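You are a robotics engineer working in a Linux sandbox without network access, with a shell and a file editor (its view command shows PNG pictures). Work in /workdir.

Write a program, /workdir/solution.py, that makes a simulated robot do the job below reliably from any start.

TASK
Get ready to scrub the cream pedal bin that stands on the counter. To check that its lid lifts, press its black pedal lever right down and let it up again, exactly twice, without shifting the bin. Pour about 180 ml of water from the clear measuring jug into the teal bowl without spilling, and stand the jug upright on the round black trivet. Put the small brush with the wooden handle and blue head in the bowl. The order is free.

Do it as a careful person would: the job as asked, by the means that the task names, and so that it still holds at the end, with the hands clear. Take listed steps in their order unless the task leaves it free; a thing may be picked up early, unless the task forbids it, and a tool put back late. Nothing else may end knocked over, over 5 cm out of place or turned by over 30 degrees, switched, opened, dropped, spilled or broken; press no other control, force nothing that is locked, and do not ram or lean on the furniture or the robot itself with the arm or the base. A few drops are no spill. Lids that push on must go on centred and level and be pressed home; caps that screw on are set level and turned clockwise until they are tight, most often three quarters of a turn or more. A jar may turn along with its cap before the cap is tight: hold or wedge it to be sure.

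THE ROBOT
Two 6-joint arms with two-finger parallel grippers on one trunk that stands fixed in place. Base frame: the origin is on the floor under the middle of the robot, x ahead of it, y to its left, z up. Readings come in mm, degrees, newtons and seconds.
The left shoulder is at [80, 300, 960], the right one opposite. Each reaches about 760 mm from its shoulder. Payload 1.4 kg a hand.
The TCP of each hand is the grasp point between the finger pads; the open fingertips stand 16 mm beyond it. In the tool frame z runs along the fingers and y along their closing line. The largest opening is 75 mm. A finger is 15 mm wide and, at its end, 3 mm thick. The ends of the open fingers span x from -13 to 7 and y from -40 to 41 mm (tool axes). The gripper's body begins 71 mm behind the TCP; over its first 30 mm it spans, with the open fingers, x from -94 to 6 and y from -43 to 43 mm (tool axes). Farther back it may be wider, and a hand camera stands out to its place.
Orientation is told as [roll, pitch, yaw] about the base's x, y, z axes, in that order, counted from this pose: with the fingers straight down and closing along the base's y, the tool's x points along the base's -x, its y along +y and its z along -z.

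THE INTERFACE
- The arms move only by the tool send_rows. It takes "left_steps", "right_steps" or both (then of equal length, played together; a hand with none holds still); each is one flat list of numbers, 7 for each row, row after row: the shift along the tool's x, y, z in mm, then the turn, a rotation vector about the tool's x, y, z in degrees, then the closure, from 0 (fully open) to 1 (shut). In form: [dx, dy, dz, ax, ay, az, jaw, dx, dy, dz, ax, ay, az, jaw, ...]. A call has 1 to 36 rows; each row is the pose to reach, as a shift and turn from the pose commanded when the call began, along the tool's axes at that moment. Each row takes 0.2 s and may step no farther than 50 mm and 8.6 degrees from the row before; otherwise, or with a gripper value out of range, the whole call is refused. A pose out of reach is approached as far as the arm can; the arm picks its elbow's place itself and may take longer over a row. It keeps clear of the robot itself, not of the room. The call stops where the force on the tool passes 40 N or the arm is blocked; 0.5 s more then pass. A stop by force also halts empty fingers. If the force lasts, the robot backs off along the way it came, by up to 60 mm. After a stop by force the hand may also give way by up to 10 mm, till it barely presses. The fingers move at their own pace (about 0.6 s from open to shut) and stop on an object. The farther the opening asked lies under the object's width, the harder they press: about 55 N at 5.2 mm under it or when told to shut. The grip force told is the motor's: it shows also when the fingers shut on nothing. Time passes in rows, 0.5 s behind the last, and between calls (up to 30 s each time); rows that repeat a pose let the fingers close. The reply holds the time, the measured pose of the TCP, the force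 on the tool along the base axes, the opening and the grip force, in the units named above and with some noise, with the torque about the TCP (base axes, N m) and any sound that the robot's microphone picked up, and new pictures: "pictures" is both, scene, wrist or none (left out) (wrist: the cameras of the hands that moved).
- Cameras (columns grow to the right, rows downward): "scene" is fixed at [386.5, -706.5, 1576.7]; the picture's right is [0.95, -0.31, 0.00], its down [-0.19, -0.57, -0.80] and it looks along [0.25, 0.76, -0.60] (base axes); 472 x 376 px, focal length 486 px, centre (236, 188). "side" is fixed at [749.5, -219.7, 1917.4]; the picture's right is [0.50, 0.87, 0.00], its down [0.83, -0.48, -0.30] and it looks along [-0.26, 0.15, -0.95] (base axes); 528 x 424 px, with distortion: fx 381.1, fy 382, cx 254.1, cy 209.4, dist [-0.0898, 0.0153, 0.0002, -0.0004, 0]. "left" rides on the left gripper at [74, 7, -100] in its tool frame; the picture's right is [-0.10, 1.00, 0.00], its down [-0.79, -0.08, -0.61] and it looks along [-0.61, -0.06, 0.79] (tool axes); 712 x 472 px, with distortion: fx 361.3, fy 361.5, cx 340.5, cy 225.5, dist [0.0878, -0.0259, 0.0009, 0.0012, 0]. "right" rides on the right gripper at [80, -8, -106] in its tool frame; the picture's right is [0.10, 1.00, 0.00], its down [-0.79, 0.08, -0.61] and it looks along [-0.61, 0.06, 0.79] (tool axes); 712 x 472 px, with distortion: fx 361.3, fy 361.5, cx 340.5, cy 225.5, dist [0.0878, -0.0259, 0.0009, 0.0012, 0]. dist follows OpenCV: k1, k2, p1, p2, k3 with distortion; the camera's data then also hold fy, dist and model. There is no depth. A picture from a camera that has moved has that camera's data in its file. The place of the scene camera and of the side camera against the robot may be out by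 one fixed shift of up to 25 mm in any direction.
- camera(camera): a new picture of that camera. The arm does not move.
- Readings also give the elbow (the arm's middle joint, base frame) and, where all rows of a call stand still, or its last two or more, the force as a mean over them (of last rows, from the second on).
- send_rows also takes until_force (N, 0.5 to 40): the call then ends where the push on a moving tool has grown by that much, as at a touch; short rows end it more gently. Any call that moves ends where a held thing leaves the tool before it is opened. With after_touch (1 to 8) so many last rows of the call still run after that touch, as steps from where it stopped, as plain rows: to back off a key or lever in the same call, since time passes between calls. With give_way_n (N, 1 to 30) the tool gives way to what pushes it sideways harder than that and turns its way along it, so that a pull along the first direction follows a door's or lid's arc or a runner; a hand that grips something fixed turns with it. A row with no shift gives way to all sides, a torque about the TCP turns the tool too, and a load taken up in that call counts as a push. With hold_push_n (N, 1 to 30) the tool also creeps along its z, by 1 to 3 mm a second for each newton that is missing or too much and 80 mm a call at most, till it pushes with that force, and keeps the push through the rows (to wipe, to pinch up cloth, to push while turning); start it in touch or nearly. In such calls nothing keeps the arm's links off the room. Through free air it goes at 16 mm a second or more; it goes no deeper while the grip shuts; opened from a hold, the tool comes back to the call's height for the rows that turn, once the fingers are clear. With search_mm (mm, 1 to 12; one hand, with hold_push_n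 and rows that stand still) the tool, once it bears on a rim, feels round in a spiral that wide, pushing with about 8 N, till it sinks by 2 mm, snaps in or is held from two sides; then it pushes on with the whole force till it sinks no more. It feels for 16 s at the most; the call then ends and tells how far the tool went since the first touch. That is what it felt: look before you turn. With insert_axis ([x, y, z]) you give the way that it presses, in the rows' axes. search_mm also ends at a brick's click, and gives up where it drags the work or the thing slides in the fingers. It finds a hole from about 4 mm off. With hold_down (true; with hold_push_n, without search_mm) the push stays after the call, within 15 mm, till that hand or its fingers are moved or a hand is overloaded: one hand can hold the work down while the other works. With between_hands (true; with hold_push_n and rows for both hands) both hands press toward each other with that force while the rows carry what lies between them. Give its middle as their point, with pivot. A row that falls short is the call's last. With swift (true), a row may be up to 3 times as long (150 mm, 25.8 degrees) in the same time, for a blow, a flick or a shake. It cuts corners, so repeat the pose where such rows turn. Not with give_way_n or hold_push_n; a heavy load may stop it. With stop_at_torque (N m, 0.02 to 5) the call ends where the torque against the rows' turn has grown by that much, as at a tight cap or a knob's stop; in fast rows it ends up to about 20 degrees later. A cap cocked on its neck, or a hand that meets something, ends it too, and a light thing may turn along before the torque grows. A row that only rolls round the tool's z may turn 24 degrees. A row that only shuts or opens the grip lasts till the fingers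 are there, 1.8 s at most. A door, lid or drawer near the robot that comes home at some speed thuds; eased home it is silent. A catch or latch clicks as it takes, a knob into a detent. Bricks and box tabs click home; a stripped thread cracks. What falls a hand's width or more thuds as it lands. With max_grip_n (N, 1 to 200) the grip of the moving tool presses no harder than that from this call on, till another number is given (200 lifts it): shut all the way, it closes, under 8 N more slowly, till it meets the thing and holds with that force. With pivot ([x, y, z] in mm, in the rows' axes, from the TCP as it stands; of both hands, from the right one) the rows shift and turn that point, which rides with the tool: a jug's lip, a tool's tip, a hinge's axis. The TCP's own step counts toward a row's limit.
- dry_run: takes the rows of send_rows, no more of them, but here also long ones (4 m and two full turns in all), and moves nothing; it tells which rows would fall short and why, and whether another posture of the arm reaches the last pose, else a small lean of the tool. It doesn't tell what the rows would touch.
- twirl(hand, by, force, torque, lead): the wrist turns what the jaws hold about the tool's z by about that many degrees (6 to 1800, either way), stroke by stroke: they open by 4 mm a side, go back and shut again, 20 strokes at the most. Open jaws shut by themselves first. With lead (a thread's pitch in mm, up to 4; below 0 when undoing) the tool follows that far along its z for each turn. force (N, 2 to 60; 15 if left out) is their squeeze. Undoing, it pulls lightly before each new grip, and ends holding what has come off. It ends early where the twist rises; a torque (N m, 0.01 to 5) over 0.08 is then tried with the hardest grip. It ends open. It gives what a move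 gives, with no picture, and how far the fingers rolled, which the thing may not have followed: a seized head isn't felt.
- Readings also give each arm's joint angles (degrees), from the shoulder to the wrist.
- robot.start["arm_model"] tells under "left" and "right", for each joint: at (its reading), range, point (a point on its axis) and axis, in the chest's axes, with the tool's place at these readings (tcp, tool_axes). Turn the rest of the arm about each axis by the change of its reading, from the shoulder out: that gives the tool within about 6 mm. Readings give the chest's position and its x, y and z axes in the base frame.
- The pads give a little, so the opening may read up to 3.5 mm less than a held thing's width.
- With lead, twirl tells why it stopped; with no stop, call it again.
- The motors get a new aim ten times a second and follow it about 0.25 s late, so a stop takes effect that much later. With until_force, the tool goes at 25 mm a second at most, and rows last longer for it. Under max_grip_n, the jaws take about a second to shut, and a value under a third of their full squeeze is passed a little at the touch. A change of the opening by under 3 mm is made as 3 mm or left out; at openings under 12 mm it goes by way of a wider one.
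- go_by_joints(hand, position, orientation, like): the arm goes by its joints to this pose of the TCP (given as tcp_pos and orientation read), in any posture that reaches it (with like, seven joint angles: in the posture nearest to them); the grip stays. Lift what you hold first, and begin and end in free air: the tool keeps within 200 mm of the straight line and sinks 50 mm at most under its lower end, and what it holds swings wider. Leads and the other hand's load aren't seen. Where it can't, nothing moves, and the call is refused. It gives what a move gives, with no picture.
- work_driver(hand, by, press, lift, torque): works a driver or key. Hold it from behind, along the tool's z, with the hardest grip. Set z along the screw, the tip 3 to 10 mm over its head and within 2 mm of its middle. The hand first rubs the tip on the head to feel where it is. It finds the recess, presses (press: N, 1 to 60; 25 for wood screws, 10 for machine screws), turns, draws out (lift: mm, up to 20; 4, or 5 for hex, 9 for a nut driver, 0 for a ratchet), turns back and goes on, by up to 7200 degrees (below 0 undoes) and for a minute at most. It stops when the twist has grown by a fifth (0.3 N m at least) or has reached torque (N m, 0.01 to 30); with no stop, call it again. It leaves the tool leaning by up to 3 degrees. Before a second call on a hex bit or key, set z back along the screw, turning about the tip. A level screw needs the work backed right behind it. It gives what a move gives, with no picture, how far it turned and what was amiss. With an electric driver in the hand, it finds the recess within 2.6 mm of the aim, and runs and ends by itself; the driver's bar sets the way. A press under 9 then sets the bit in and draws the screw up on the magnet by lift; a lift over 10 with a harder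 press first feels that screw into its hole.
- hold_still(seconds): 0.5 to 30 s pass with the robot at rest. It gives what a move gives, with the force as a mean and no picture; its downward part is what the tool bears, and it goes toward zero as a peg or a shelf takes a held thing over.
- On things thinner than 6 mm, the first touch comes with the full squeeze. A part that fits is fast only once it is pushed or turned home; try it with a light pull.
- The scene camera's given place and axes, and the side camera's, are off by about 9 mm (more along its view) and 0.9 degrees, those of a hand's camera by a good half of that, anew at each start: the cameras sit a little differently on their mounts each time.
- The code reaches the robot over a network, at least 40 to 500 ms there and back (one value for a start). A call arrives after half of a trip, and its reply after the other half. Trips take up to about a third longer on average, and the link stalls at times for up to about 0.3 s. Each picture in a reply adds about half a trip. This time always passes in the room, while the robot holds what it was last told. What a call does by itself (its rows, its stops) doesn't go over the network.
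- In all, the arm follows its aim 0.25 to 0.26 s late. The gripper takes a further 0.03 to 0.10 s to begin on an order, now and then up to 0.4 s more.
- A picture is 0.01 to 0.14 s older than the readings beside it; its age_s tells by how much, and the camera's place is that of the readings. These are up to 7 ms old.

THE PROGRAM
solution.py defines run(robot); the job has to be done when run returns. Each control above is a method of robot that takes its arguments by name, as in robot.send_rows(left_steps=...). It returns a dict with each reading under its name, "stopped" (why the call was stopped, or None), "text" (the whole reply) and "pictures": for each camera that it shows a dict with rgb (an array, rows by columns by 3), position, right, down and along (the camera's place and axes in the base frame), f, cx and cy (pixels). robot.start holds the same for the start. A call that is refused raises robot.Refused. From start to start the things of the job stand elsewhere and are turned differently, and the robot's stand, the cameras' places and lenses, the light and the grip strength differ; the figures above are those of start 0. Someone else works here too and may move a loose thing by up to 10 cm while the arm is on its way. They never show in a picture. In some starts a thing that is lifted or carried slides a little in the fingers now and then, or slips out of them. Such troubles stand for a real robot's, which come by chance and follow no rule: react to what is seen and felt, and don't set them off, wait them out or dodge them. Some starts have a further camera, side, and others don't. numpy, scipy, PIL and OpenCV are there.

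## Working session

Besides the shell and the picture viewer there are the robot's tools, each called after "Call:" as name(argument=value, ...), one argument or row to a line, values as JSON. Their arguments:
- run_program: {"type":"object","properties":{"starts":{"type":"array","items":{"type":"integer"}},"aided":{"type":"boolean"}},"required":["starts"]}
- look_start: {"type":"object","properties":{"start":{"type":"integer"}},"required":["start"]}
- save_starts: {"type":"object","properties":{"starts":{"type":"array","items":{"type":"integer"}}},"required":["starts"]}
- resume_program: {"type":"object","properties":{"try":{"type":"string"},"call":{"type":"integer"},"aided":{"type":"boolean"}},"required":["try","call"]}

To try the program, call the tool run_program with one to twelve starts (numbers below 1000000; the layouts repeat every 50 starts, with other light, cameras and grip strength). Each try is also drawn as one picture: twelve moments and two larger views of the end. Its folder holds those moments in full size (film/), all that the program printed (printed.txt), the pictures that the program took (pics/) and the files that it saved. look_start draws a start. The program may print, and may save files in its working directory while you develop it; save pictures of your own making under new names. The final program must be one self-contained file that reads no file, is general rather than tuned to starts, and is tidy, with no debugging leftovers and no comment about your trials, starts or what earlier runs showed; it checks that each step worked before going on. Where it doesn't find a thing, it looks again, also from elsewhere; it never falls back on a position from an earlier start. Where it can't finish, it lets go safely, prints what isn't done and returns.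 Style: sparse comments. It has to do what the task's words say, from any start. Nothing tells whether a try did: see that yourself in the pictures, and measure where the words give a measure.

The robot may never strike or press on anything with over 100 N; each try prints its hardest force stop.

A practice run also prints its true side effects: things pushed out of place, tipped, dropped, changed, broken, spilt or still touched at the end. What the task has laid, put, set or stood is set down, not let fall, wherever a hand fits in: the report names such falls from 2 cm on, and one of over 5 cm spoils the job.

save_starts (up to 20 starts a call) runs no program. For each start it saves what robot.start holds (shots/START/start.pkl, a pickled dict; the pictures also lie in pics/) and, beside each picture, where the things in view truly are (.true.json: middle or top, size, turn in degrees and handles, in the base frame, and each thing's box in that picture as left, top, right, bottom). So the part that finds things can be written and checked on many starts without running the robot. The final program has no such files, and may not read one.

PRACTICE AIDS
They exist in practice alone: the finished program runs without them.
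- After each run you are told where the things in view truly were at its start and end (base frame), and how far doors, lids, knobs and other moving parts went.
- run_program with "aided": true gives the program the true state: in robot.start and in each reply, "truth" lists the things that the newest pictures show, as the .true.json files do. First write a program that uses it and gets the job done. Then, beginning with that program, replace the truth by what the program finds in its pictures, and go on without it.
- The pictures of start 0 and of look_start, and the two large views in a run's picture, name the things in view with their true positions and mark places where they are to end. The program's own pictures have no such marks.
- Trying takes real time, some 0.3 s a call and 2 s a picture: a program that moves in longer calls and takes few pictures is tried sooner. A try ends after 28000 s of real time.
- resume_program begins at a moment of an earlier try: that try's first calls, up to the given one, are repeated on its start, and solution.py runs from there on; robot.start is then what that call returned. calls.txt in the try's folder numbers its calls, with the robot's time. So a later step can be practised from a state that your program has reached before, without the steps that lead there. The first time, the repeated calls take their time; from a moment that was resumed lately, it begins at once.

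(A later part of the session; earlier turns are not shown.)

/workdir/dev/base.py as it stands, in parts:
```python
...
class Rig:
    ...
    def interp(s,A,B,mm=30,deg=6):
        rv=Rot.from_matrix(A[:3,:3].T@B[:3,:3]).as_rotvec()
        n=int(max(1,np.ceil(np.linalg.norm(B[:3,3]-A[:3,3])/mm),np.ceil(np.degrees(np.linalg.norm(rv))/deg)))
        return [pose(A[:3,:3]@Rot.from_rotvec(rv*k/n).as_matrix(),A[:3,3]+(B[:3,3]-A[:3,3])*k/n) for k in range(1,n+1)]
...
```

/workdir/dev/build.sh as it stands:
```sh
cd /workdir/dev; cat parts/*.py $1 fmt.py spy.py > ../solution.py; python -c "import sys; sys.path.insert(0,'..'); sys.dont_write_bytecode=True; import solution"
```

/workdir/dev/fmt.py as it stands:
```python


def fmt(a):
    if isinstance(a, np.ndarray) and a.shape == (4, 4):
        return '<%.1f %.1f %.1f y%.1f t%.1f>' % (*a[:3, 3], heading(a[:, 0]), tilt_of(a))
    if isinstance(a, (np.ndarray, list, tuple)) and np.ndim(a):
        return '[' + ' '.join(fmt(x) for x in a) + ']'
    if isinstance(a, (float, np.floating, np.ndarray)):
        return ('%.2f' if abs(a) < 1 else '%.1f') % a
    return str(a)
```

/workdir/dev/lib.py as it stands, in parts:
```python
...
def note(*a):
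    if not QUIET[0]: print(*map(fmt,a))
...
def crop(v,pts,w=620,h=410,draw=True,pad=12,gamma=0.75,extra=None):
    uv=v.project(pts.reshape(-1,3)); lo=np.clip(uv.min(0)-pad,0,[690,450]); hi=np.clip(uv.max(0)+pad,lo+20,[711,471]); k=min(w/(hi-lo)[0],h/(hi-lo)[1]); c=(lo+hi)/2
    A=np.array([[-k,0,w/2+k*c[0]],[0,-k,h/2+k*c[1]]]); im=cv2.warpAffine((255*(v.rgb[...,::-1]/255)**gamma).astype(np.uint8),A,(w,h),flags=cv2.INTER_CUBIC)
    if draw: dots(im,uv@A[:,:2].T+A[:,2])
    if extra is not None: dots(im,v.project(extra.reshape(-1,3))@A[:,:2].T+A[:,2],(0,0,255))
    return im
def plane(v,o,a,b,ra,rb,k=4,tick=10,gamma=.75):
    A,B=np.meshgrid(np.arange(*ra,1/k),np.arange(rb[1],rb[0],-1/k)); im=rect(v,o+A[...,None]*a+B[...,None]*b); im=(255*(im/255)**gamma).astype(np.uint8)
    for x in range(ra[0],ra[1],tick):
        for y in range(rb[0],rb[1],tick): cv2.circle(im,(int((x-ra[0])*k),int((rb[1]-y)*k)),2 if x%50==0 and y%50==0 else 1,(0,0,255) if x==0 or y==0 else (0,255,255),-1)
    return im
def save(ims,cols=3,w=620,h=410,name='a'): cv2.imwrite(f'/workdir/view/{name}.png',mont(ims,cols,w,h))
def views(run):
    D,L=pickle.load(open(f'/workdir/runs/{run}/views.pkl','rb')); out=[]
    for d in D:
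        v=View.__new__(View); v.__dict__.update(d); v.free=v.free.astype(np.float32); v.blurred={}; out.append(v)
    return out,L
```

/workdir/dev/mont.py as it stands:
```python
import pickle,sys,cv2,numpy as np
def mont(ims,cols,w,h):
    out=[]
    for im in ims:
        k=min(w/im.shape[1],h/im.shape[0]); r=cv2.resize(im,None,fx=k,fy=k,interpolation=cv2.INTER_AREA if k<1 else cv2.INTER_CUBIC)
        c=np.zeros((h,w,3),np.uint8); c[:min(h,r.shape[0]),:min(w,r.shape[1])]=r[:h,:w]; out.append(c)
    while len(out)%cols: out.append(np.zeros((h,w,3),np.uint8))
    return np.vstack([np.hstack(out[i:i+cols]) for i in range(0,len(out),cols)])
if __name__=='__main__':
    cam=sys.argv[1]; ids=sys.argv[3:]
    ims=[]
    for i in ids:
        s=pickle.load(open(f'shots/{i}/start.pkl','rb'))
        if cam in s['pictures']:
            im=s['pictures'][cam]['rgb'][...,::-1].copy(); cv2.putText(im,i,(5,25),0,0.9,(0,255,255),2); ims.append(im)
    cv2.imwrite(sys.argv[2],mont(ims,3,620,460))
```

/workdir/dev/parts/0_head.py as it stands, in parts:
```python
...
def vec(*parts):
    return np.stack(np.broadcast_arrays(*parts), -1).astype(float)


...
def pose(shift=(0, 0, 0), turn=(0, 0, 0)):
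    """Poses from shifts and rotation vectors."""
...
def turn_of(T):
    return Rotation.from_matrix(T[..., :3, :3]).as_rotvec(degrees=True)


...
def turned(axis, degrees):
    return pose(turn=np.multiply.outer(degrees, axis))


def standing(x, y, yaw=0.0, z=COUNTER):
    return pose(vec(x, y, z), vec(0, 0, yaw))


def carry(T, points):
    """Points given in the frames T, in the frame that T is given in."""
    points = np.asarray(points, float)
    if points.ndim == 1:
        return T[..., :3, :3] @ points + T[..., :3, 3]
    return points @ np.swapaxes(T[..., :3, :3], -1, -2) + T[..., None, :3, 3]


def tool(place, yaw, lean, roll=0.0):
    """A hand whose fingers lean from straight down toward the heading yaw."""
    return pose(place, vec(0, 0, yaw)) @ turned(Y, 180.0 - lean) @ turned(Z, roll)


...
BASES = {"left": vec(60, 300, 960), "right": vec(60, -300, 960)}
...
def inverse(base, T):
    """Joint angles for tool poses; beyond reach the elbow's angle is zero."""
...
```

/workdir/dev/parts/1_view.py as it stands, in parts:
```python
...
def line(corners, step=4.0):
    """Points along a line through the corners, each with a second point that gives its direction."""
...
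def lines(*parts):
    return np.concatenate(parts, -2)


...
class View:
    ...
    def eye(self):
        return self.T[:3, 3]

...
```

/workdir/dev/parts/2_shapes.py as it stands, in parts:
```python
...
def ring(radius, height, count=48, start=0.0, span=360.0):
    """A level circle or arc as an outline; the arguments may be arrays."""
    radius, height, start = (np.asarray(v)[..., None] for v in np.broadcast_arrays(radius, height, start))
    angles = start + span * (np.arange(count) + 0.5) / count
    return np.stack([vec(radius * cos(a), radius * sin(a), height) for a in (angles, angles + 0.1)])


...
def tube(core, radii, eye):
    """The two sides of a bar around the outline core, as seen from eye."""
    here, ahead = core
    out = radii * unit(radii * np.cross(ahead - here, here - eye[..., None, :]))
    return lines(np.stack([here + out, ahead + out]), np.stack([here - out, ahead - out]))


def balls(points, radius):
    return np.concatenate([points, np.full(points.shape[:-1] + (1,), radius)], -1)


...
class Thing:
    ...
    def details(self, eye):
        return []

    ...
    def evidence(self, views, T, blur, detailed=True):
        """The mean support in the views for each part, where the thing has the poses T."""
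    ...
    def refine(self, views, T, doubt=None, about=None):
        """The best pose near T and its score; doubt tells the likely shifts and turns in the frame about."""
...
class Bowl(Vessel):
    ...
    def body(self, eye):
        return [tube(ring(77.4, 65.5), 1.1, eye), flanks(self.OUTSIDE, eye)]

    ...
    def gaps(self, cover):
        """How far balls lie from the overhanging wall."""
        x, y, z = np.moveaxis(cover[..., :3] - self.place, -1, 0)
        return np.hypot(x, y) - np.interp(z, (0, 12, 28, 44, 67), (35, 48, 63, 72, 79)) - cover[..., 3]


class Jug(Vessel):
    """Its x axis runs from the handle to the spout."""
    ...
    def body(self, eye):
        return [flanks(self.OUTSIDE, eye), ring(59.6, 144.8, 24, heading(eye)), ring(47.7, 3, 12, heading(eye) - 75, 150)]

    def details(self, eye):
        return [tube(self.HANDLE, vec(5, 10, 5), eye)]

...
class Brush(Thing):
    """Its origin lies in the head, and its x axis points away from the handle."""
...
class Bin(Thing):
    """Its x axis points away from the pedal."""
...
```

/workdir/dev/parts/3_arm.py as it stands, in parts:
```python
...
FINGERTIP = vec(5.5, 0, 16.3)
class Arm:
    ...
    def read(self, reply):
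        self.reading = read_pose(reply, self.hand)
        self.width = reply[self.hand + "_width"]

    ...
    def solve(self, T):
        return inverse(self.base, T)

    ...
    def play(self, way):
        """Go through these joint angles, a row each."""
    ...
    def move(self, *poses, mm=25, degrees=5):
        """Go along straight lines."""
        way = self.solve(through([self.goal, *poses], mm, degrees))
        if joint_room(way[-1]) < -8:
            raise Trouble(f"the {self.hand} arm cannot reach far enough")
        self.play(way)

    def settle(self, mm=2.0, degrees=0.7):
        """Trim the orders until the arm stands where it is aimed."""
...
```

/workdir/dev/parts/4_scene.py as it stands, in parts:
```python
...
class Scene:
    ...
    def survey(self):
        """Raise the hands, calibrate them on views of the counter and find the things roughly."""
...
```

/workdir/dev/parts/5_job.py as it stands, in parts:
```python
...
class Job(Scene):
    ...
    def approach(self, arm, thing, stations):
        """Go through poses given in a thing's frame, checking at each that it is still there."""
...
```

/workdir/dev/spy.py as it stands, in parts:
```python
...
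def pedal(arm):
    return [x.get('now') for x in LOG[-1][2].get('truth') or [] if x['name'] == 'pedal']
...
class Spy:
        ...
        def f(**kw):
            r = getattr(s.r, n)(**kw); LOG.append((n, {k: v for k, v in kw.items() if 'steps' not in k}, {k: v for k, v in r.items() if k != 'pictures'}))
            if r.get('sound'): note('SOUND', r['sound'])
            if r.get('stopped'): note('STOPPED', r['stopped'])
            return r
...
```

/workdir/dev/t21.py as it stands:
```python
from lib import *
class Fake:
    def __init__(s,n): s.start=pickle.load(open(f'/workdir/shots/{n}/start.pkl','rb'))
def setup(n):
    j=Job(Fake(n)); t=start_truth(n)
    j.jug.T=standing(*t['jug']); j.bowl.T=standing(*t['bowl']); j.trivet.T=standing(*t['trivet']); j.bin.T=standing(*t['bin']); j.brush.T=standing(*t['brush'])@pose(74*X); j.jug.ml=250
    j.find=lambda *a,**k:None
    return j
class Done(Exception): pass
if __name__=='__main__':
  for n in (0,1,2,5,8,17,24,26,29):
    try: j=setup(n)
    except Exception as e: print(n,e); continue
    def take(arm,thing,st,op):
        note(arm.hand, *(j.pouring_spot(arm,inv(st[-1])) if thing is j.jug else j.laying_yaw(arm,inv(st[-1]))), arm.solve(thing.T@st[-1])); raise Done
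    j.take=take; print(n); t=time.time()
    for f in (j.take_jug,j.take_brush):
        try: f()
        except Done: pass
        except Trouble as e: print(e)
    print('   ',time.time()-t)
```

```bash
cd /workdir/dev; cat > e8.py <<'E'

def run(robot):
    job = Job(robot); job.survey(); self = job
    touch = tool(Bin.PEDAL, 0, 55) @ pose(-FINGERTIP)
    stations = pose([(-55, 0, 55), (-3, 0, 18)]) @ touch
    arm = job.arms[0]; arm.opening = 0
    def sync(arm):
        S = arm.sent; before = arm.reading
        e = Rotation.from_matrix((S @ turned(Y, 180.))[:3, :3]).as_euler('xyz', degrees=True)
        try:
            r = robot.go_by_joints(hand=arm.hand, position=S[:3, 3].tolist(), orientation=e.tolist()); arm.read(r)
            note('sync', (arm.reading - before)[:3, 3], inverse(BASES[arm.hand], S) - inverse(BASES[arm.hand], before), inverse(BASES[arm.hand], S) - inverse(BASES[arm.hand], arm.reading), r['t'] - LOG[-2][2]['t'], r['text'][:90].replace('\n', ' '))
        except robot.Refused as e: note('refused', e)
    for a in job.arms: sync(a)
    note(robot.dry_run(left_steps=[0, 0, 1, 0, 0, 0, 0])['text'][:500])
    self.approach(arm, self.bin, stations); touch = self.bin.T @ touch
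    P = {}
    def load(T):
        d = (carry(touch, FINGERTIP) - carry(T, FINGERTIP))[..., 2:]
        return np.interp(d, (0, 5, 30, 35), (0, 12.5, 16, 21)) * Z, carry(T, FINGERTIP)
    def at(d): return pose(np.multiply.outer(d, -Z)) @ touch
    def say(k): note(k, carry(arm.T, FINGERTIP) - carry(touch, FINGERTIP), pedal(arm), LOG[-1][2]['left_ft_force'], norm((arm.sent - arm.reading)[:3, 3]), norm(turn_of(inv(arm.sent) @ arm.reading)))
    def trial(name, f):
        note('TRIAL', name)
        arm.move(pose(6 * Z) @ touch, mm=6); arm.settle(); arm.move(touch, mm=3); arm.load = load
        try: f()
        except Trouble: say('stop')
        del arm.load
        with suppress(Trouble): arm.move(pose(25 * Z) @ touch, mm=6)
        sync(arm)
    def long(n):
        d = np.r_[np.linspace(0, 5, n + 1)[1:], np.linspace(5, 30, n + 1)[1:], np.linspace(30, 35, n // 2 + 1)[1:]]
        arm.play(arm.solve(at(d))); say('down'); arm.play(arm.solve(at(np.r_[d[::-1], 0, -3]))); say('up')
    def steps(rows, hold):
        ds = [0, .8, 1.6, 2.4, 3.2, 4, 4.8, 12, 20, 30, 32, 35]; ds = ds + ds[-2::-1]
        for a, b in zip(ds, ds[1:]):
            arm.play(arm.solve(at(np.r_[np.linspace(a, b, rows + 1)[1:], [b] * hold]))); say(b)
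    trial('long12', lambda: long(12)); trial('long6', lambda: long(6)); trial('long3', lambda: long(3)); trial('steps 2+1', lambda: steps(2, 1))
E
sh build.sh e8.py; cat > t23.py <<'E'
from t21 import *
j=setup(2); V,L=views('010_start2')
l=[k for n,k,r in L[:227] if k.get('hand')=='left'][-1]; r=L[226][1]
a,b=j.arms; g=gaps(b.balls(r['aim'],10),a.balls(l['q'],75)); print(g.min(),g.argmin(), gaps(a.balls(l['q'],75),b.balls(r['aim'],10)).argmin(), gaps(b.balls(r['q'],10),a.balls(l['q'],75)).min()); print(L[226][2]['text'][:300])
save([V[k].rgb[::-1,::-1,::-1].copy() for k in (35,36,43,44,52,59)],3,560,371)
E
python t23.py
```

```text
-22.26027494673452 14 11 -15.527102010880213
t: 377.4
left_tcp_pos: [371.4, 68.9, 1076.5]
left_orientation: [3.3, -28.1, -0.5]
left_ft_force: [-2.2, 1.3, 1.0]
left_torque: [-0.2, -0.32, -0.04]
left_width: 74.8
left_gripper_force: 0.0
left_joint angles: [41.4, 19.5, 0.0, 59.7, 80.9, 110.6, 38.2]
left_elbow: [140.9, 227.9, 1208.9]
right_tcp_pos:
```

Call:
run_program(
  starts=[2],
  aided=true,
)

```text
start 2: the program ran to its end; ended at 116 s after 59 calls; force stops 0; side effects: none; picture: runs/011_start2/film.png
truly, at the start (base frame, mm): pedal middle [470.0, 250.0, 954.0], turned to -0.0 degrees (shut 0.0, open 6.0); measuring jug middle [630.0, -165.0, 987.0], turned -90.0 degrees; teal bowl middle [530.0, 30.0, 949.0], turned -90.0 degrees; trivet top [441.0, -260.0, 933.0], turned -177.0 degrees; pastry brush middle [450.0, -48.0, 921.0], turned 0.0 degrees; mushroom gills middle [463.0, -534.0, 940.0], turned -90.0 degrees; mushroom gills middle [462.0, -556.0, 940.0], turned -90.0 degrees; mushroom gills middle [471.0, -524.0, 940.0], turned -90.0 degrees; mushroom gills middle [466.0, -572.0, 940.0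], turned -90.0 degrees; mushroom gills middle [490.0, -521.0, 940.0], turned -90.0 degrees; mushroom stem middle [490.0, -550.0, 951.0], turned -90.0 degrees; portobello mushroom middle [490.0, -550.0, 933.0], turned -90.0 degrees; mushroom gills middle [478.0, -578.0, 940.0], turned -90.0 degrees; mushroom gills middle [509.0, -524.0, 940.0], turned -90.0 degrees; trivet middle [441.0, -260.0, 924.0], turned -177.0 degrees; mushroom gills middle [502.0, -578.0, 940.0], turned -90.0 degrees
truly, at the end (base frame, mm): pedal middle [470.0, 250.0, 954.0], turned to -0.0 degrees (shut 0.0, open 6.0); measuring jug middle [630.0, -165.0, 987.0], turned -90.0 degrees; teal bowl middle [530.0, 30.0, 949.0], turned -90.0 degrees; trivet top [441.0, -260.0, 933.0], turned -177.0 degrees; pastry brush middle [450.0, -48.0, 921.0], turned 0.0 degrees; pedal bin middle [620.0, 250.0, 1087.0], turned -90.0 degrees; trivet middle [441.0, -260.0, 924.0], turned -177.0 degrees; top kitchen unit drawer middle [688.0, 244.0, 790.0], slid to 0.0 (shut 0.0, open 635.0); pedal bin lid middle [619.0, 250.0, 1278.0], turned to -0.0 degrees (shut 0.0, open 94.0); mushroom gills middle [471.0, -524.0, 940.0], turned -90.0 degrees; mushroom gills middle [463.0, -534.0, 940.0], turned -90.0 degrees; mushroom gills middle [490.0, -521.0, 940.0], turned -90.0 degrees; mushroom gills middle [462.0, -556.0, 940.0], turned -90.0 degrees; mushroom gills middle [509.0, -524.0, 940.0], turned -90.0 degrees; mushroom stem middle [490.0, -550.0, 951.0], turned -90.0 degrees; mushroom gills middle [466.0, -572.0, 940.0], turned -90.0 degrees
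truly, parts that move: pedal turns from 0 (shut) to 6 (open) degrees: -0 at the start, -0 to 6.1 on the way, -0 at the end; pedal bin lid turns from 0 (shut) to 94 (open) degrees: -0 at the start, -0 to -0 on the way, -0 at the end; top kitchen unit drawer slides from 0 (shut) to 635 (open) mm: 0 at the start, 0 to 0 on the way, 0 at the end
```

```bash
cd /workdir; grep -v -e relocate -e route -e survey -e calib -e confirm -e approach runs/011_start2/notes.txt | cut -c1-260
```

```text
25/9 sync [0.50 -0.60 0.50] [-0.14 0.29 -0.26 0.22 -0.26 0.12] [0.02 0.33 -0.21 0.34 -0.29 0.17] 22.0 t: 55.9 left_tcp_pos: [289.9, 301.1, 1101.8] left_orientation: [0.2, -25.8, 0.1] left_ft_f 
26/9 sync [0.30 -0.60 0.60] [-0.20 -0.03 -0.15 0.44 0.06 -0.33] [-0.03 -0.06 0.00 0.42 -0.01 -0.18] 0.80 t: 56.7 left_tcp_pos: [289.9, 301.1, 1101.8] left_orientation: [0.2, -25.8, 0.1] left_ft_f 
27/9 every row is in reach 
33/11 TRIAL long12 
37/11 STOPPED stopped in row 31 (left hand): the arm was blocked (hand on something outside); the commanded pose is now the measured one 
37/11 stop [11.8 -2.0 -21.6] [5.1] [-2.3 0.30 3.4] 0.00 0.00 
39/11 sync [9.5 -1.4 20.5] [-0.00 -2.2 0.19 -3.5 0.10 -0.15] [-0.04 -0.33 0.02 -0.12 0.13 -0.15] 0.90 t: 81.0 left_tcp_pos: [468.9, 251.1, 994.2] left_orientation: [-0.6, -53.7, 1.0] left_ft_f 
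39/11 TRIAL long6 
42/11 STOPPED stopped in row 16 (left hand): the arm was blocked (hand on something outside); the commanded pose is now the measured one 
42/11 stop [8.9 -1.0 -25.2] [6.0] [-1.4 1.0 3.0] 0.00 0.00 
44/11 sync [8.0 -0.60 17.3] [0.13 -1.8 -0.18 -2.6 -0.12 -0.12] [-0.01 -0.39 -0.09 -0.05 -0.04 -0.13] 0.90 t: 92.0 left_tcp_pos: [468.1, 251.2, 992.7] left_orientation: [-0.4, -53.5, 1.0] left_ft_f 
44/11 TRIAL long3 
47/11 STOPPED stopped in row 8 (left hand): the arm was blocked (hand on something outside); the commanded pose is now the measured one 
47/11 stop [11.4 -0.51 -25.6] [6.1] [-1.2 1.2 3.4] 0.00 0.00 
49/11 sync [7.5 -1.2 14.2] [0.02 -1.7 0.00 -3.0 0.03 -0.13] [0.03 -0.64 0.04 -0.57 -0.02 -0.16] 0.80 t: 101.4 left_tcp_pos: [466.7, 250.5, 990.1] left_orientation: [-0.3, -52.8, 0.9] left_ft_ 
49/11 TRIAL steps 2+1 
52/11 0.80 [0.54 0.30 -0.47] [0.00] [0.10 0.80 3.4] 21.2 3.8 
53/11 1.6 [0.22 -0.11 -1.0] [0.00] [-0.50 1.2 4.5] 37.8 6.9 
54/11 2.4 [1.9 0.40 -1.5] [0.00] [-0.10 -0.50 7.3] 55.2 10.7 
55/11 3.2 [2.1 0.59 -2.0] [0.00] [-0.80 -0.20 9.4] 71.8 13.9 
56/11 4 [2.2 -0.43 -3.8] [0.00] [-2.0 0.90 10.2] 87.1 17.4 
57/11 STOPPED stopped in row 4 (left hand): the arm was blocked (hand on something outside); the commanded pose is now the measured one 
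57/11 stop [10.4 -0.10 5.8] [-0.00] [-2.1 0.30 0.00] 0.00 0.00 
59/11 sync [5.5 -1.2 8.3] [0.01 -0.93 -0.38 -2.0 0.03 -0.13] [0.12 -0.62 -0.05 -0.59 -0.18 -0.03] 0.90 t: 116.2 left_tcp_pos: [466.1, 249.9, 989.5] left_orientation: [-0.4, -52.7, 1.0] left_ft_ 
59/11 cpu 24 time 116.2 
```

View /workdir/view/a.png

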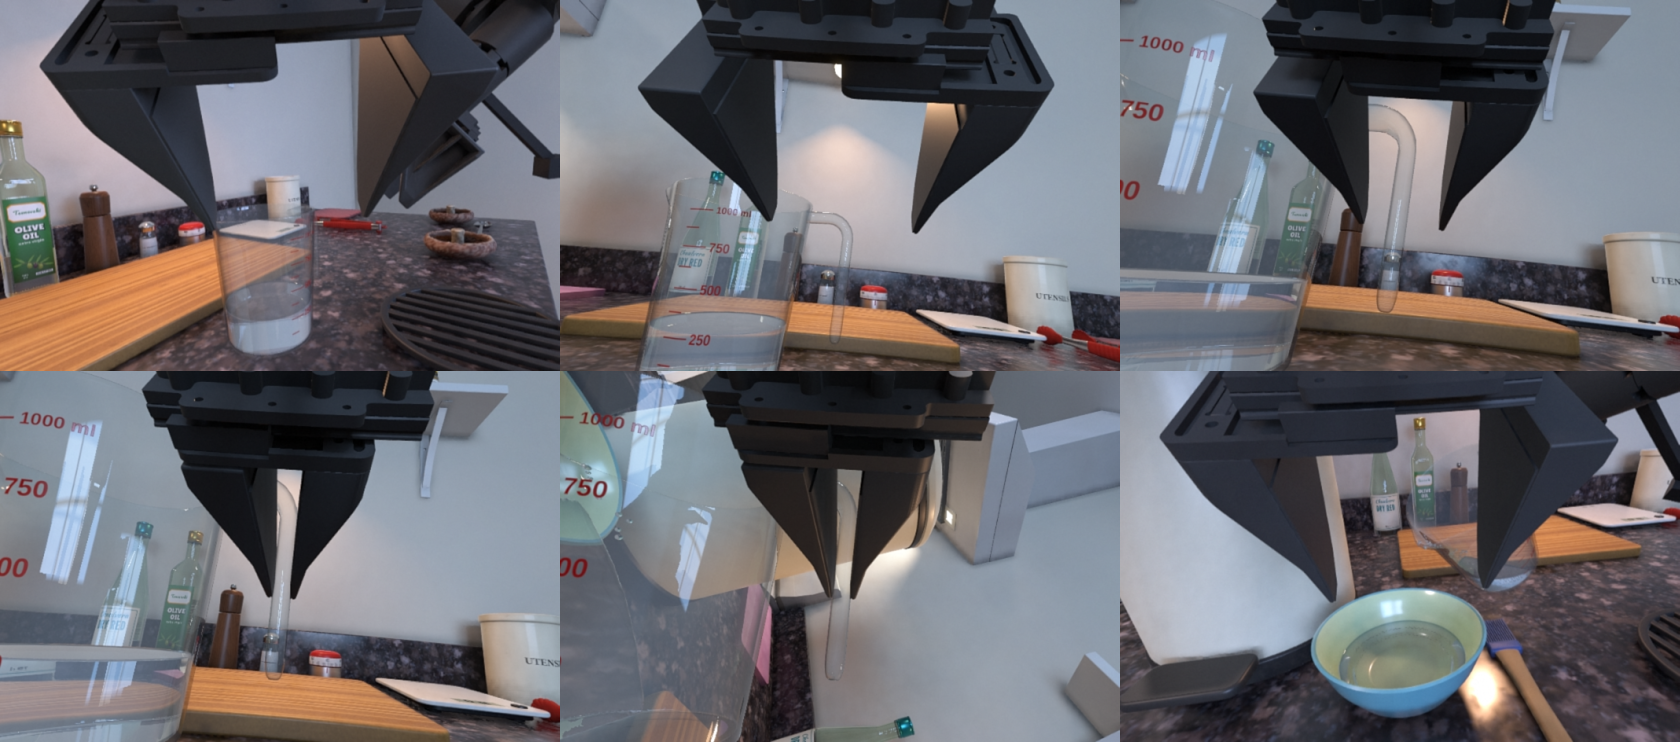

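```bash
cd /workdir/dev; python - <<'E'
s=open('e8.py').read()
a=s.index("    def long(n):")
s=s[:a]+'''    def ramp(*knots):
        way, forces = [], []
        d0, f0 = P.get('at', (0, 0))
        for d, f, n in knots:
            way += list(np.linspace(d0, d, n + 1)[1:]); forces += list(np.linspace(f0, f, n + 1)[1:]); d0, f0 = d, f
        P['at'] = d0, f0
        arm.load = lambda T: (np.array(forces)[:, None] * Z, carry(T, FINGERTIP))
        arm.play(arm.solve(at(np.array(way)))); say((d0, f0))
    def a():
        P.clear(); ramp((4, 12, 8), (30, 16, 8), (32, 18, 2), (32, 18, 3), (29, 9, 5))
        for f in (9, 9, 8, 7, 6, 5, 4, 4, 3, 2, 2): ramp((26 + f / 3, f, 2))
        ramp((0, 0, 20))
    def b():
        P.clear(); ramp((4, 12, 8), (30, 14, 8), (30, 14, 5), (29, 8, 4)); ramp((29, 8, 2)); ramp((24, 4, 6), (3, 6, 20), (0, 0, 8))
    def c():
        P.clear(); ramp((4, 12, 8), (30, 16, 8), (30, 16, 3), (28, 6, 6)); ramp((28, 6, 2)); ramp((0, 0, 30))
    def d():
        P.clear(); ramp((3, 8, 8)); ramp((0, 0, 8))
    trial('a', a); trial('b', b); trial('c', c); trial('d', d)
    note([l for n, k, r in LOG for l in r['text'].split('\\n') if 'sound' in l or 'thud' in l])
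'''
s=s.replace("    note(robot.dry_run(left_steps=[0, 0, 1, 0, 0, 0, 0])['text'][:500])\n","")
open('e8.py','w').write(s)
E
sh build.sh e8.py
```

```text
(no output)
```

Call:
run_program(
  starts=[1],
  aided=true,
)

```text
start 1: the program ran to its end; ended at 144 s after 72 calls; force stops 0; side effects: none; picture: runs/012_start1/film.png
truly, at the start (base frame, mm): pedal middle [570.0, 250.0, 954.0], turned to -0.0 degrees (shut 0.0, open 6.0); measuring jug middle [730.0, -165.0, 987.0], turned -90.0 degrees; teal bowl middle [630.0, 30.0, 949.0], turned -90.0 degrees; trivet top [551.0, -228.0, 933.0], turned -89.0 degrees; pastry brush middle [550.0, -48.0, 921.0], turned 0.0 degrees; trivet middle [551.0, -228.0, 924.0], turned -89.0 degrees; pedal bin middle [720.0, 250.0, 1087.0], turned -90.0 degrees; mushroom gills middle [571.0, -524.0, 940.0], turned -90.0 degrees; mushroom gills middle [563.0, -534.0, 940.0], turned -90.0 degrees; mushroom gills middle [590.0, -521.0, 940.0], turned -90.0 degrees; mushroom gills middle [562.0, -556.0, 940.0], turned -90.0 degrees; front right burner knob middle [574.0, 620.0, 848.0], turned to 0.0 degrees (shut 0.0, open 190.0); mushroom gills middle [609.0, -524.0, 940.0], turned -90.0 degrees; mushroom gills middle [566.0, -572.0, 940.0], turned -90.0 degrees; portobello mushroom middle [590.0, -550.0, 933.0], turned -90.0 degrees; mushroom stem middle [590.0, -550.0, 951.0], turned -90.0 degrees
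truly, at the end (base frame, mm): pedal middle [570.0, 250.0, 954.0], turned to -0.0 degrees (shut 0.0, open 6.0); measuring jug middle [730.0, -165.0, 987.0], turned -90.0 degrees; teal bowl middle [630.0, 30.0, 949.0], turned -90.0 degrees; trivet top [551.0, -228.0, 933.0], turned -89.0 degrees; pastry brush middle [550.0, -48.0, 921.0], turned 0.0 degrees; pedal bin middle [720.0, 250.0, 1087.0], turned -90.0 degrees; top kitchen unit drawer middle [788.0, 244.0, 790.0], slid to 0.0 (shut 0.0, open 635.0); trivet middle [551.0, -228.0, 924.0], turned -89.0 degrees; pedal bin lid middle [719.0, 250.0, 1278.0], turned to -0.0 degrees (shut 0.0, open 94.0); mushroom gills middle [563.0, -534.0, 940.0], turned -90.0 degrees; mushroom gills middle [571.0, -524.0, 940.0], turned -90.0 degrees; front right burner knob middle [574.0, 620.0, 848.0], turned to 0.0 degrees (shut 0.0, open 190.0); mushroom gills middle [562.0, -556.0, 940.0], turned -90.0 degrees; mushroom gills middle [590.0, -521.0, 940.0], turned -90.0 degrees; second kitchen unit drawer middle [788.0, 244.0, 643.0], slid to 0.0 (shut 0.0, open 635.0); mushroom stem middle [590.0, -550.0, 951.0], turned -90.0 degrees
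truly, parts that move: pedal turns from 0 (shut) to 6 (open) degrees: -0 at the start, -0 to 6.5 on the way, -0 at the end; front right burner knob turns from 0 (shut) to 190 (open) degrees: 0 at the start, 0 to 0 on the way, 0 at the end; pedal bin lid turns from 0 (shut) to 94 (open) degrees: -0 at the start, -0 to -0 on the way, -0 at the end; top kitchen unit drawer slides from 0 (shut) to 635 (open) mm: 0 at the start, 0 to 0 on the way, 0 at the end; second kitchen unit drawer slides from 0 (shut) to 635 (open) mm: 0 at the start, 0 to 0 on the way, 0 at the end
```

```bash
cd /workdir; grep -v -e relocate -e route -e survey -e calib -e confirm -e approach runs/012_start1/notes.txt | cut -c1-130
```

```text
25/9 sync [0.10 -0.70 0.80] [-0.18 0.37 -0.77 0.56 -0.19 0.17] [0.01 0.36 -0.59 0.49 -0.22 0.25] 19.9 t: 55.5 left_tcp_pos: [289.7
26/9 sync [1.2 0.10 0.40] [-0.16 0.54 -0.70 0.22 0.35 -0.30] [-0.17 0.27 -0.42 0.21 0.31 -0.22] 0.80 t: 56.3 left_tcp_pos: [289.7,
36/11 TRIAL a 
40/11 [29 9] [2.6 -0.82 -30.6] [6.5] [-3.8 0.70 7.7] 85.3 15.7 
41/11 [29.0 9] [2.2 -0.41 -30.5] [6.5] [-2.9 0.00 7.9] 85.2 15.5 
42/11 [29.0 9] [2.2 -0.41 -30.5] [6.5] [-0.80 -0.70 7.7] 85.2 15.5 
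43/11 [28.7 8] [2.2 -0.11 -29.7] [6.5] [1.0 -0.70 8.2] 76.2 13.8 
44/11 [28.3 7] [2.0 -0.08 -29.3] [6.5] [2.0 -0.80 8.0] 66.6 12.0 
45/11 [28.0 6] [2.0 0.51 -29.4] [6.5] [1.5 -0.80 5.8] 56.6 10.3 
46/11 [27.7 5] [1.9 0.54 -29.2] [6.5] [-1.4 0.90 4.4] 46.7 8.5 
47/11 [27.3 4] [1.6 0.04 -28.2] [6.5] [5.4 -0.80 4.7] 37.3 6.8 
48/11 [27.3 4] [1.6 0.24 -28.4] [6.5] [1.5 -0.20 4.5] 37.1 6.7 
49/11 [27.0 3] [1.6 0.35 -28.1] [6.5] [2.1 -0.90 3.2] 27.2 5.0 
50/11 [26.7 2] [1.9 0.44 -27.7] [6.5] [0.70 0.20 1.2] 17.5 3.3 
51/11 [26.7 2] [1.9 0.44 -27.7] [6.5] [-0.70 -0.90 1.1] 17.5 3.3 
52/11 [0 0] [3.1 0.85 0.81] [-0.00] [2.7 0.30 -0.80] 4.6 0.22 
54/11 sync [0.00 0.00 0.10] [0.05 -0.82 -0.67 0.81 -0.06 0.20] [0.05 -0.76 -0.79 0.97 -0.07 0.19] 0.80 t: 101.4 left_tcp_pos: [566
54/11 TRIAL b 
57/11 STOPPED stopped in row 26 (left hand): the arm was blocked (hand on something outside); the commanded pose is now the measur
57/11 stop [20.4 -0.56 -0.29] [0.00] [-0.40 -0.50 0.60] 0.00 0.00 
59/11 sync [2.4 -0.50 5.5] [-0.02 -1.2 -0.47 -1.3 0.06 -0.09] [0.01 -0.91 -0.36 -0.61 0.06 -0.10] 0.80 t: 113.6 left_tcp_pos: [563
59/11 TRIAL c 
62/11 [28 6] [3.2 1.7 -25.9] [5.7] [-0.20 -0.30 5.7] 62.1 11.7 
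63/11 [28 6] [3.2 1.7 -25.9] [5.7] [-1.7 0.00 7.1] 62.1 11.7 
64/11 [0 0] [2.9 1.1 0.76] [0.00] [0.70 0.30 -2.4] 5.1 0.20 
66/11 sync [0.00 0.00 0.10] [-0.01 -0.96 -0.34 0.34 -0.21 0.05] [-0.01 -0.96 -0.32 0.32 -0.21 0.05] 0.90 t: 133.5 left_tcp_pos: [5
66/11 TRIAL d 
69/11 [3 8] [-0.35 2.2 -2.7] [0.00] [-1.4 0.50 8.8] 78.8 14.0 
70/11 [0 0] [0.62 0.82 0.19] [0.00] [-7.3 0.80 -1.9] 2.5 0.56 
72/11 sync [0.10 0.00 0.10] [-0.06 -0.73 -0.80 0.71 0.02 0.00] [-0.06 -0.75 -0.76 0.68 0.02 0.00] 0.80 t: 144.0 left_tcp_pos: [565
72/11 [heard: thud heard: thud heard: thud] 
72/11 cpu 22 time 144.0 
```

```bash
cd /workdir/dev
cat > t24.py <<'E'
from lib import *
V,L=views('010_start2'); b=Brush(); b.doubt=vec(2,2,0,0,0,1.2)
T=standing(525.8,-55,-0.9); T,s=b.refine([V[k] for k in (72,73,74,75)],T); note(T,s)
ims=[]
for k in (72,73,74,75,76):
    v=V[k]; note(k,b.evidence([v],T,.7)); P=lines(*b.details(carry(inv(T),v.eye)))[0]; ims.append(crop(v,carry(T,P),560,400,pad=20))
ims.append(plane(V[72],carry(T,(0,0,6)),T[:3,0],T[:3,1],(-190,40),(-40,40),k=3))
save(ims,3,560,400)
E
python t24.py
```

```text
<525.8 -55.8 915.0 y-1.0 t0.0> 0.33
72 [0.46 0.45 0.31 0.33]
73 [0.36 0.39 0.33 0.35]
74 [0.24 0.37 0.27 0.34]
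75 [0.20 0.35 0.22 0.35]
76 [0.19 0.15 0.15 0.34]
```

View /workdir/view/a.png

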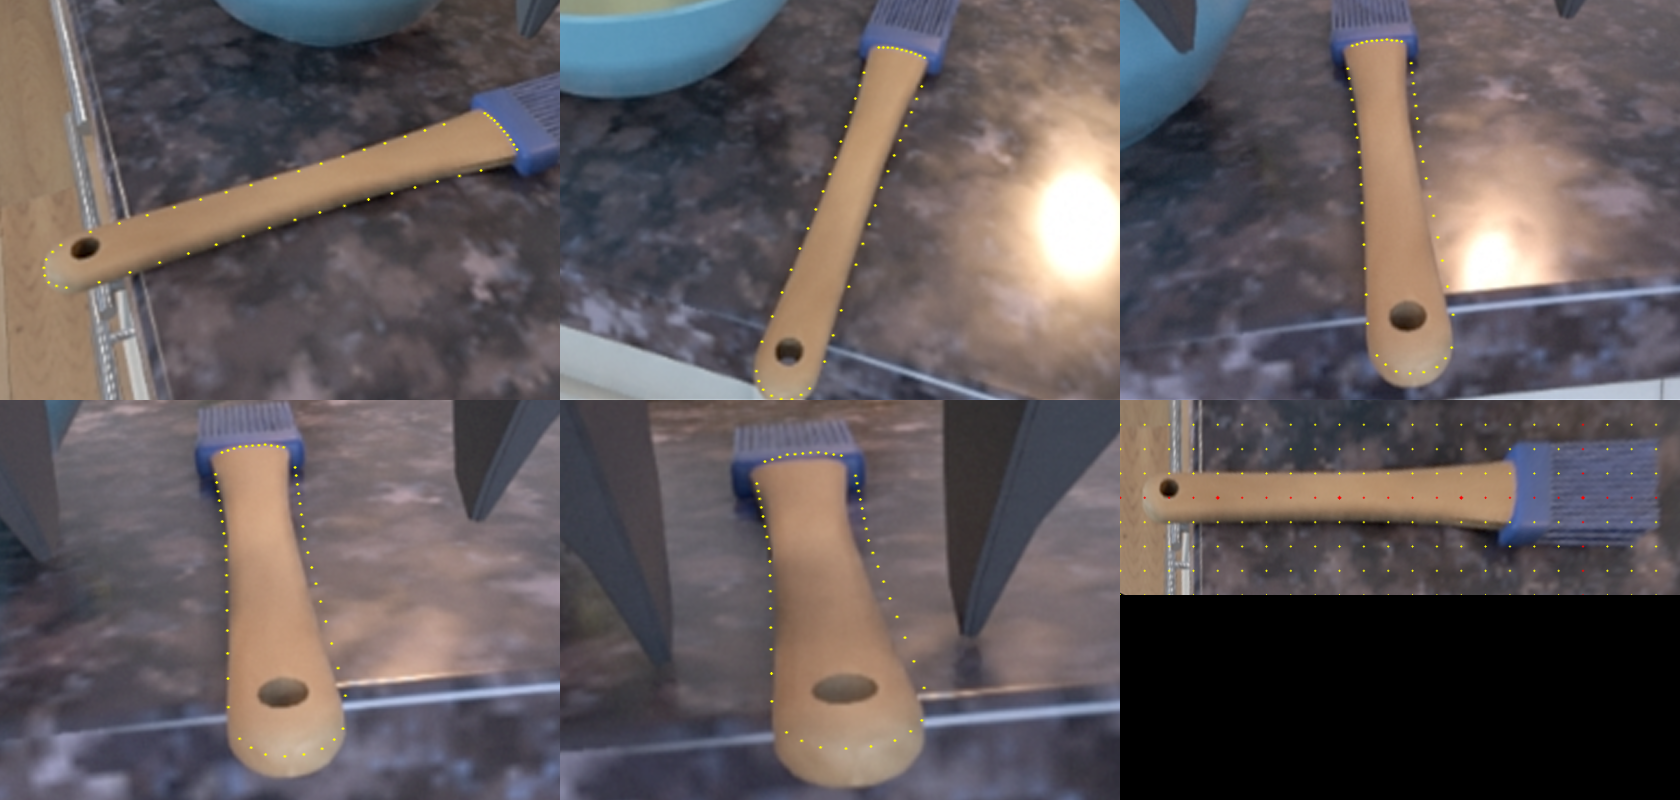

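```bash
cd /workdir/dev; cat > t24.py <<'E'
from lib import *
V,L=views('010_start2'); b=Brush(); b.doubt=vec(2,2,0,0,0,1.2); K=(72,73,74,75,76)
XS=(-168,-140,-105,-75,-40)
def model(p):
    w=p[:5]; end,rh,rv,hx,hr,hz,fx,fz=p[5:]
    half=[(x,y-rh,5.5) for x,y in zip(XS[::-1],w[::-1])]+[(end+rh+3,(w[0]-rh)*.75,5.5),(end+rh,(w[0]-rh)*.25,5.5)]
    core=line(half+[(x,-y,z) for x,y,z in half[::-1]],5); n=core.shape[1]
    def details(eye):
        t=tube(core,vec(rh,rh,rv),eye)[...,:n,:]
        return [t,ring(hr,hz,12)+hx*X,line([(fx,-10,fz-.8),(fx,-4,fz),(fx,4,fz),(fx,10,fz-.8)],2)]
    return details
p=np.array([9,8.3,8,8.7,11.5,-182,3,5,-168,3.7,10.5,-30.5,10.]); b.details=model(p)
T0,s=b.refine([V[k] for k in K[:4]],standing(525.8,-55,-0.9)); note(T0,s); Ts=[T0]*5
for it in range(4):
    for i in range(len(p)):
        if i==11: continue
        ds=np.arange(-3,3.1,.2)/(1+it); sc=[]
        for d in ds:
            b.details=model(p+d*np.eye(len(p))[i]); sc.append(sum(b.evidence([V[k]],T,1.5 if it<1 else .7)[:3]@[3,1,1] for k,T in zip(K,Ts)))
        p[i]+=ds[np.argmax(sc)]
    b.details=model(p); T0,s=b.refine([V[k] for k in K[:4]],T0); Ts=[b.refine([V[k]],T0,vec(.4,.4,.2,0,0,.2))[0] for k in K]; note(p,T0,s,*Ts)
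ims=[]
for k,T in zip(K,Ts):
    v=V[k]; note(k,b.evidence([v],T,.7)); P=lines(*b.details(carry(inv(T),v.eye)))[0]; ims.append(crop(v,carry(T,P),400,300,pad=20))
j=Jug(); T,s=j.refine([V[k] for k in (39,40,41,42)],standing(630.3,-157.3,87,914.5)); note(T,s)
for k in (34,39,40,41,42):
    v=V[k]; e=carry(inv(T),v.eye); P=lines(*j.body(e),*j.details(e))[0]; ims.append(crop(v,carry(T,P),400,300,pad=10))
save(ims,5,380,300)
E
python t24.py
```

```text
<522.7 -56.9 915.0 y-1.4 t0.0> 0.29
[10.8 11.3 11.0 11.7 14.5 -179.0 1.4 2.0 -168.6 3.9 9.9 -30.5 11.2] <523.4 -54.6 915.0 y-0.8 t0.0> 0.41 <524.4 -55.1 915.3 y-0.7 t0.0> <523.4 -54.8 915.2 y-0.8 t0.0> <523.9 -54.7 914.4 y-0.8 t0.0> <524.1 -54.8 914.1 y-0.8 t0.0> <524.0 -54.4 912.9 y-0.7 t0.0>
[11.8 11.0 10.7 11.2 14.0 -177.5 1.4 0.50 -168.5 3.9 9.9 -30.5 10.8] <523.4 -54.6 915.0 y-0.8 t0.0> 0.42 <524.3 -54.5 915.7 y-0.4 t0.0> <523.2 -54.8 915.4 y-0.7 t0.0> <523.3 -54.7 915.0 y-0.8 t0.0> <523.6 -54.8 914.5 y-0.8 t0.0> <523.6 -54.4 913.1 y-0.7 t0.0>
[11.7 11.1 10.8 11.3 14.1 -176.6 1.4 -0.03 -168.5 3.9 9.9 -30.5 10.6] <523.5 -54.7 915.0 y-0.8 t0.0> 0.42 <524.3 -54.9 915.7 y-0.6 t0.0> <523.2 -54.8 915.5 y-0.7 t0.0> <523.1 -54.6 915.2 y-0.8 t0.0> <523.5 -54.9 914.5 y-0.9 t0.0> <523.3 -54.4 913.2 y-0.7 t0.0>
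[11.7 11.1 10.7 11.3 14.1 -176.3 1.4 0.02 -168.5 3.9 9.9 -30.5 10.5] <523.5 -54.7 915.0 y-0.8 t0.0> 0.42 <524.3 -54.9 915.8 y-0.5 t0.0> <523.2 -54.8 915.6 y-0.7 t0.0> <523.1 -54.6 915.1 y-0.8 t0.0> <523.4 -54.8 914.6 y-0.9 t0.0> <523.1 -54.3 913.3 y-0.6 t0.0>
72 [0.34 0.53 0.57 0.31 0.33]
73 [0.55 0.51 0.55 0.33 0.36]
74 [0.52 0.59 0.58 0.27 0.35]
75 [0.51 0.59 0.58 0.22 0.35]
76 [0.48 0.58 0.51 0.21 0.34]
<629.9 -157.3 914.4 y87.7 t0.0> 0.30
```

View /workdir/view/a.png

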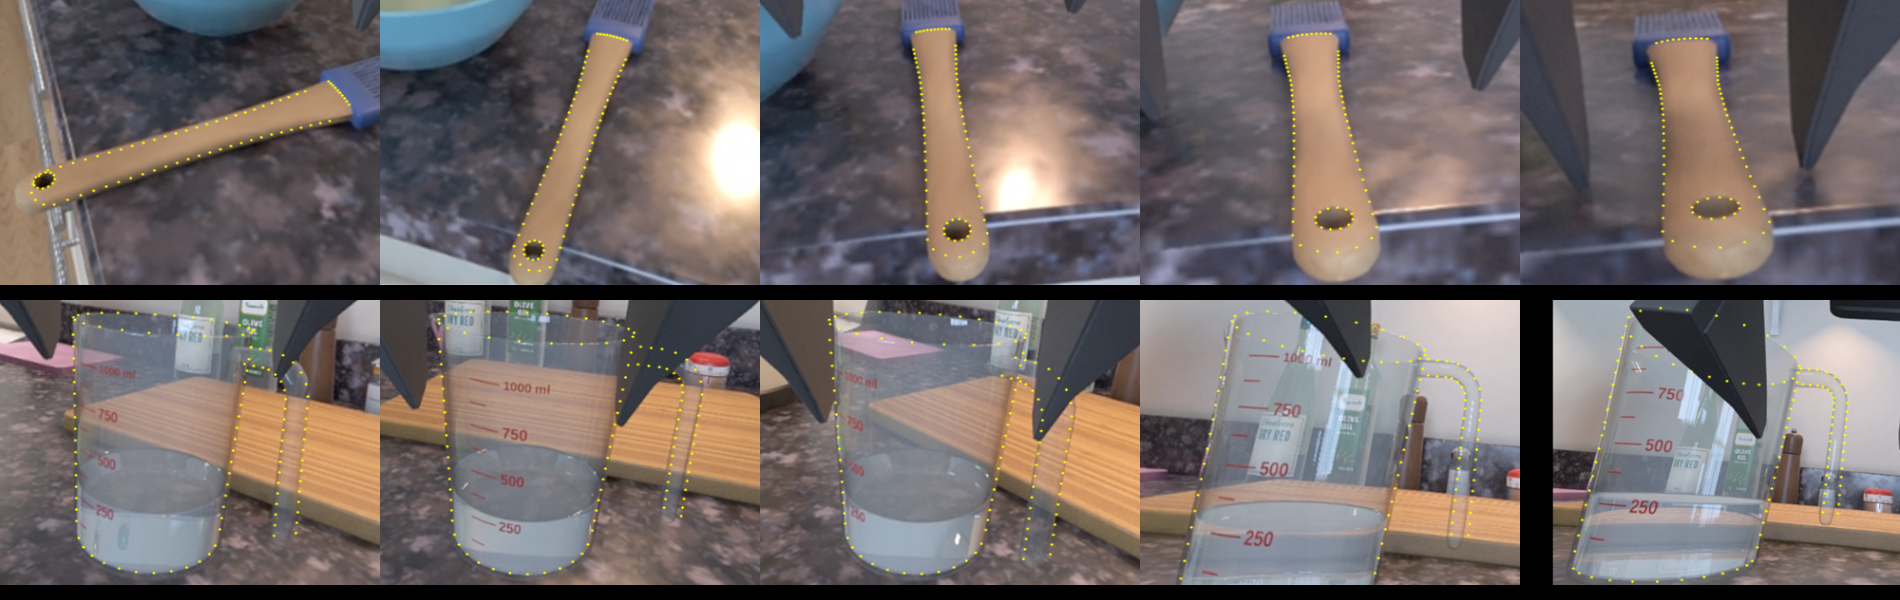

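```bash
cd /workdir/dev; sed -i 's/\[...,:n,:\]/[...,n:,:]/' t24.py; python t24.py | sed -n 4,9p | cut -c1-250; cat > t25.py <<'E'
from lib import *
V,L=views('010_start2'); j=Jug(); T,s=j.refine([V[k] for k in (39,40,41,42)],standing(630.3,-157.3,87,914.5))
T2,s=j.refine([V[k] for k in (68,69)],standing(445,-271.4,129,933.5))
ims=[]
for k,TT,h in ((40,T,38.8),(42,T,38.8),(43,T,38.8),(68,T2,10.3),(69,T2,10.3),(67,T2,10.3)):
    v=V[k]; TT=j.refine([v],TT)[0]; note(k,TT,v.eye); P=np.r_[ring(50,h,12)[0],ring(48,0,4)[0]]; ims.append(crop(v,carry(TT,P),620,400,pad=25,gamma=.9))
save(ims,3,620,400)
E
python t25.py
```

```text
[9.0 8.1 7.8 8.4 11.0 -179.7 5.0 4.7 -168.8 3.9 10.1 -30.5 10.5] <523.6 -54.6 915.0 y-0.7 t0.0> 0.43 <524.6 -54.7 915.6 y-0.5 t0.0> <523.4 -54.7 915.5 y-0.7 t0.0> <523.1 -54.6 915.2 y-0.8 t0.0> <523.2 -54.8 914.7 y-0.8 t0.0> <523.2 -54.4 913.3 y-0.7 
[9.0 8.1 7.8 8.4 11.0 -179.7 5.0 4.7 -168.8 3.9 10.1 -30.5 10.5] <523.6 -54.5 915.0 y-0.7 t0.0> 0.43 <524.6 -54.7 915.6 y-0.5 t0.0> <523.4 -54.7 915.5 y-0.7 t0.0> <523.1 -54.6 915.2 y-0.8 t0.0> <523.2 -54.8 914.7 y-0.9 t0.0> <523.1 -54.3 913.3 y-0.7 
72 [0.51 0.54 0.58 0.31 0.33]
73 [0.60 0.51 0.55 0.33 0.36]
74 [0.56 0.59 0.58 0.27 0.35]
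75 [0.55 0.59 0.58 0.22 0.35]
40 <629.4 -157.4 914.1 y87.7 t0.0> [447.4 -342.3 1097.5]
42 <631.5 -156.6 914.2 y86.4 t0.0> [425.7 -258.3 967.6]
43 <632.1 -156.7 913.6 y87.8 t0.0> [479.0 -258.1 961.9]
68 <444.9 -270.7 934.2 y129.1 t0.0> [308.3 -31.0 1073.4]
69 <444.6 -271.9 934.2 y130.9 t0.0> [240.5 -478.0 1109.4]
67 <445.4 -267.0 933.9 y128.8 t0.0> [386.0 -439.4 986.7]
```

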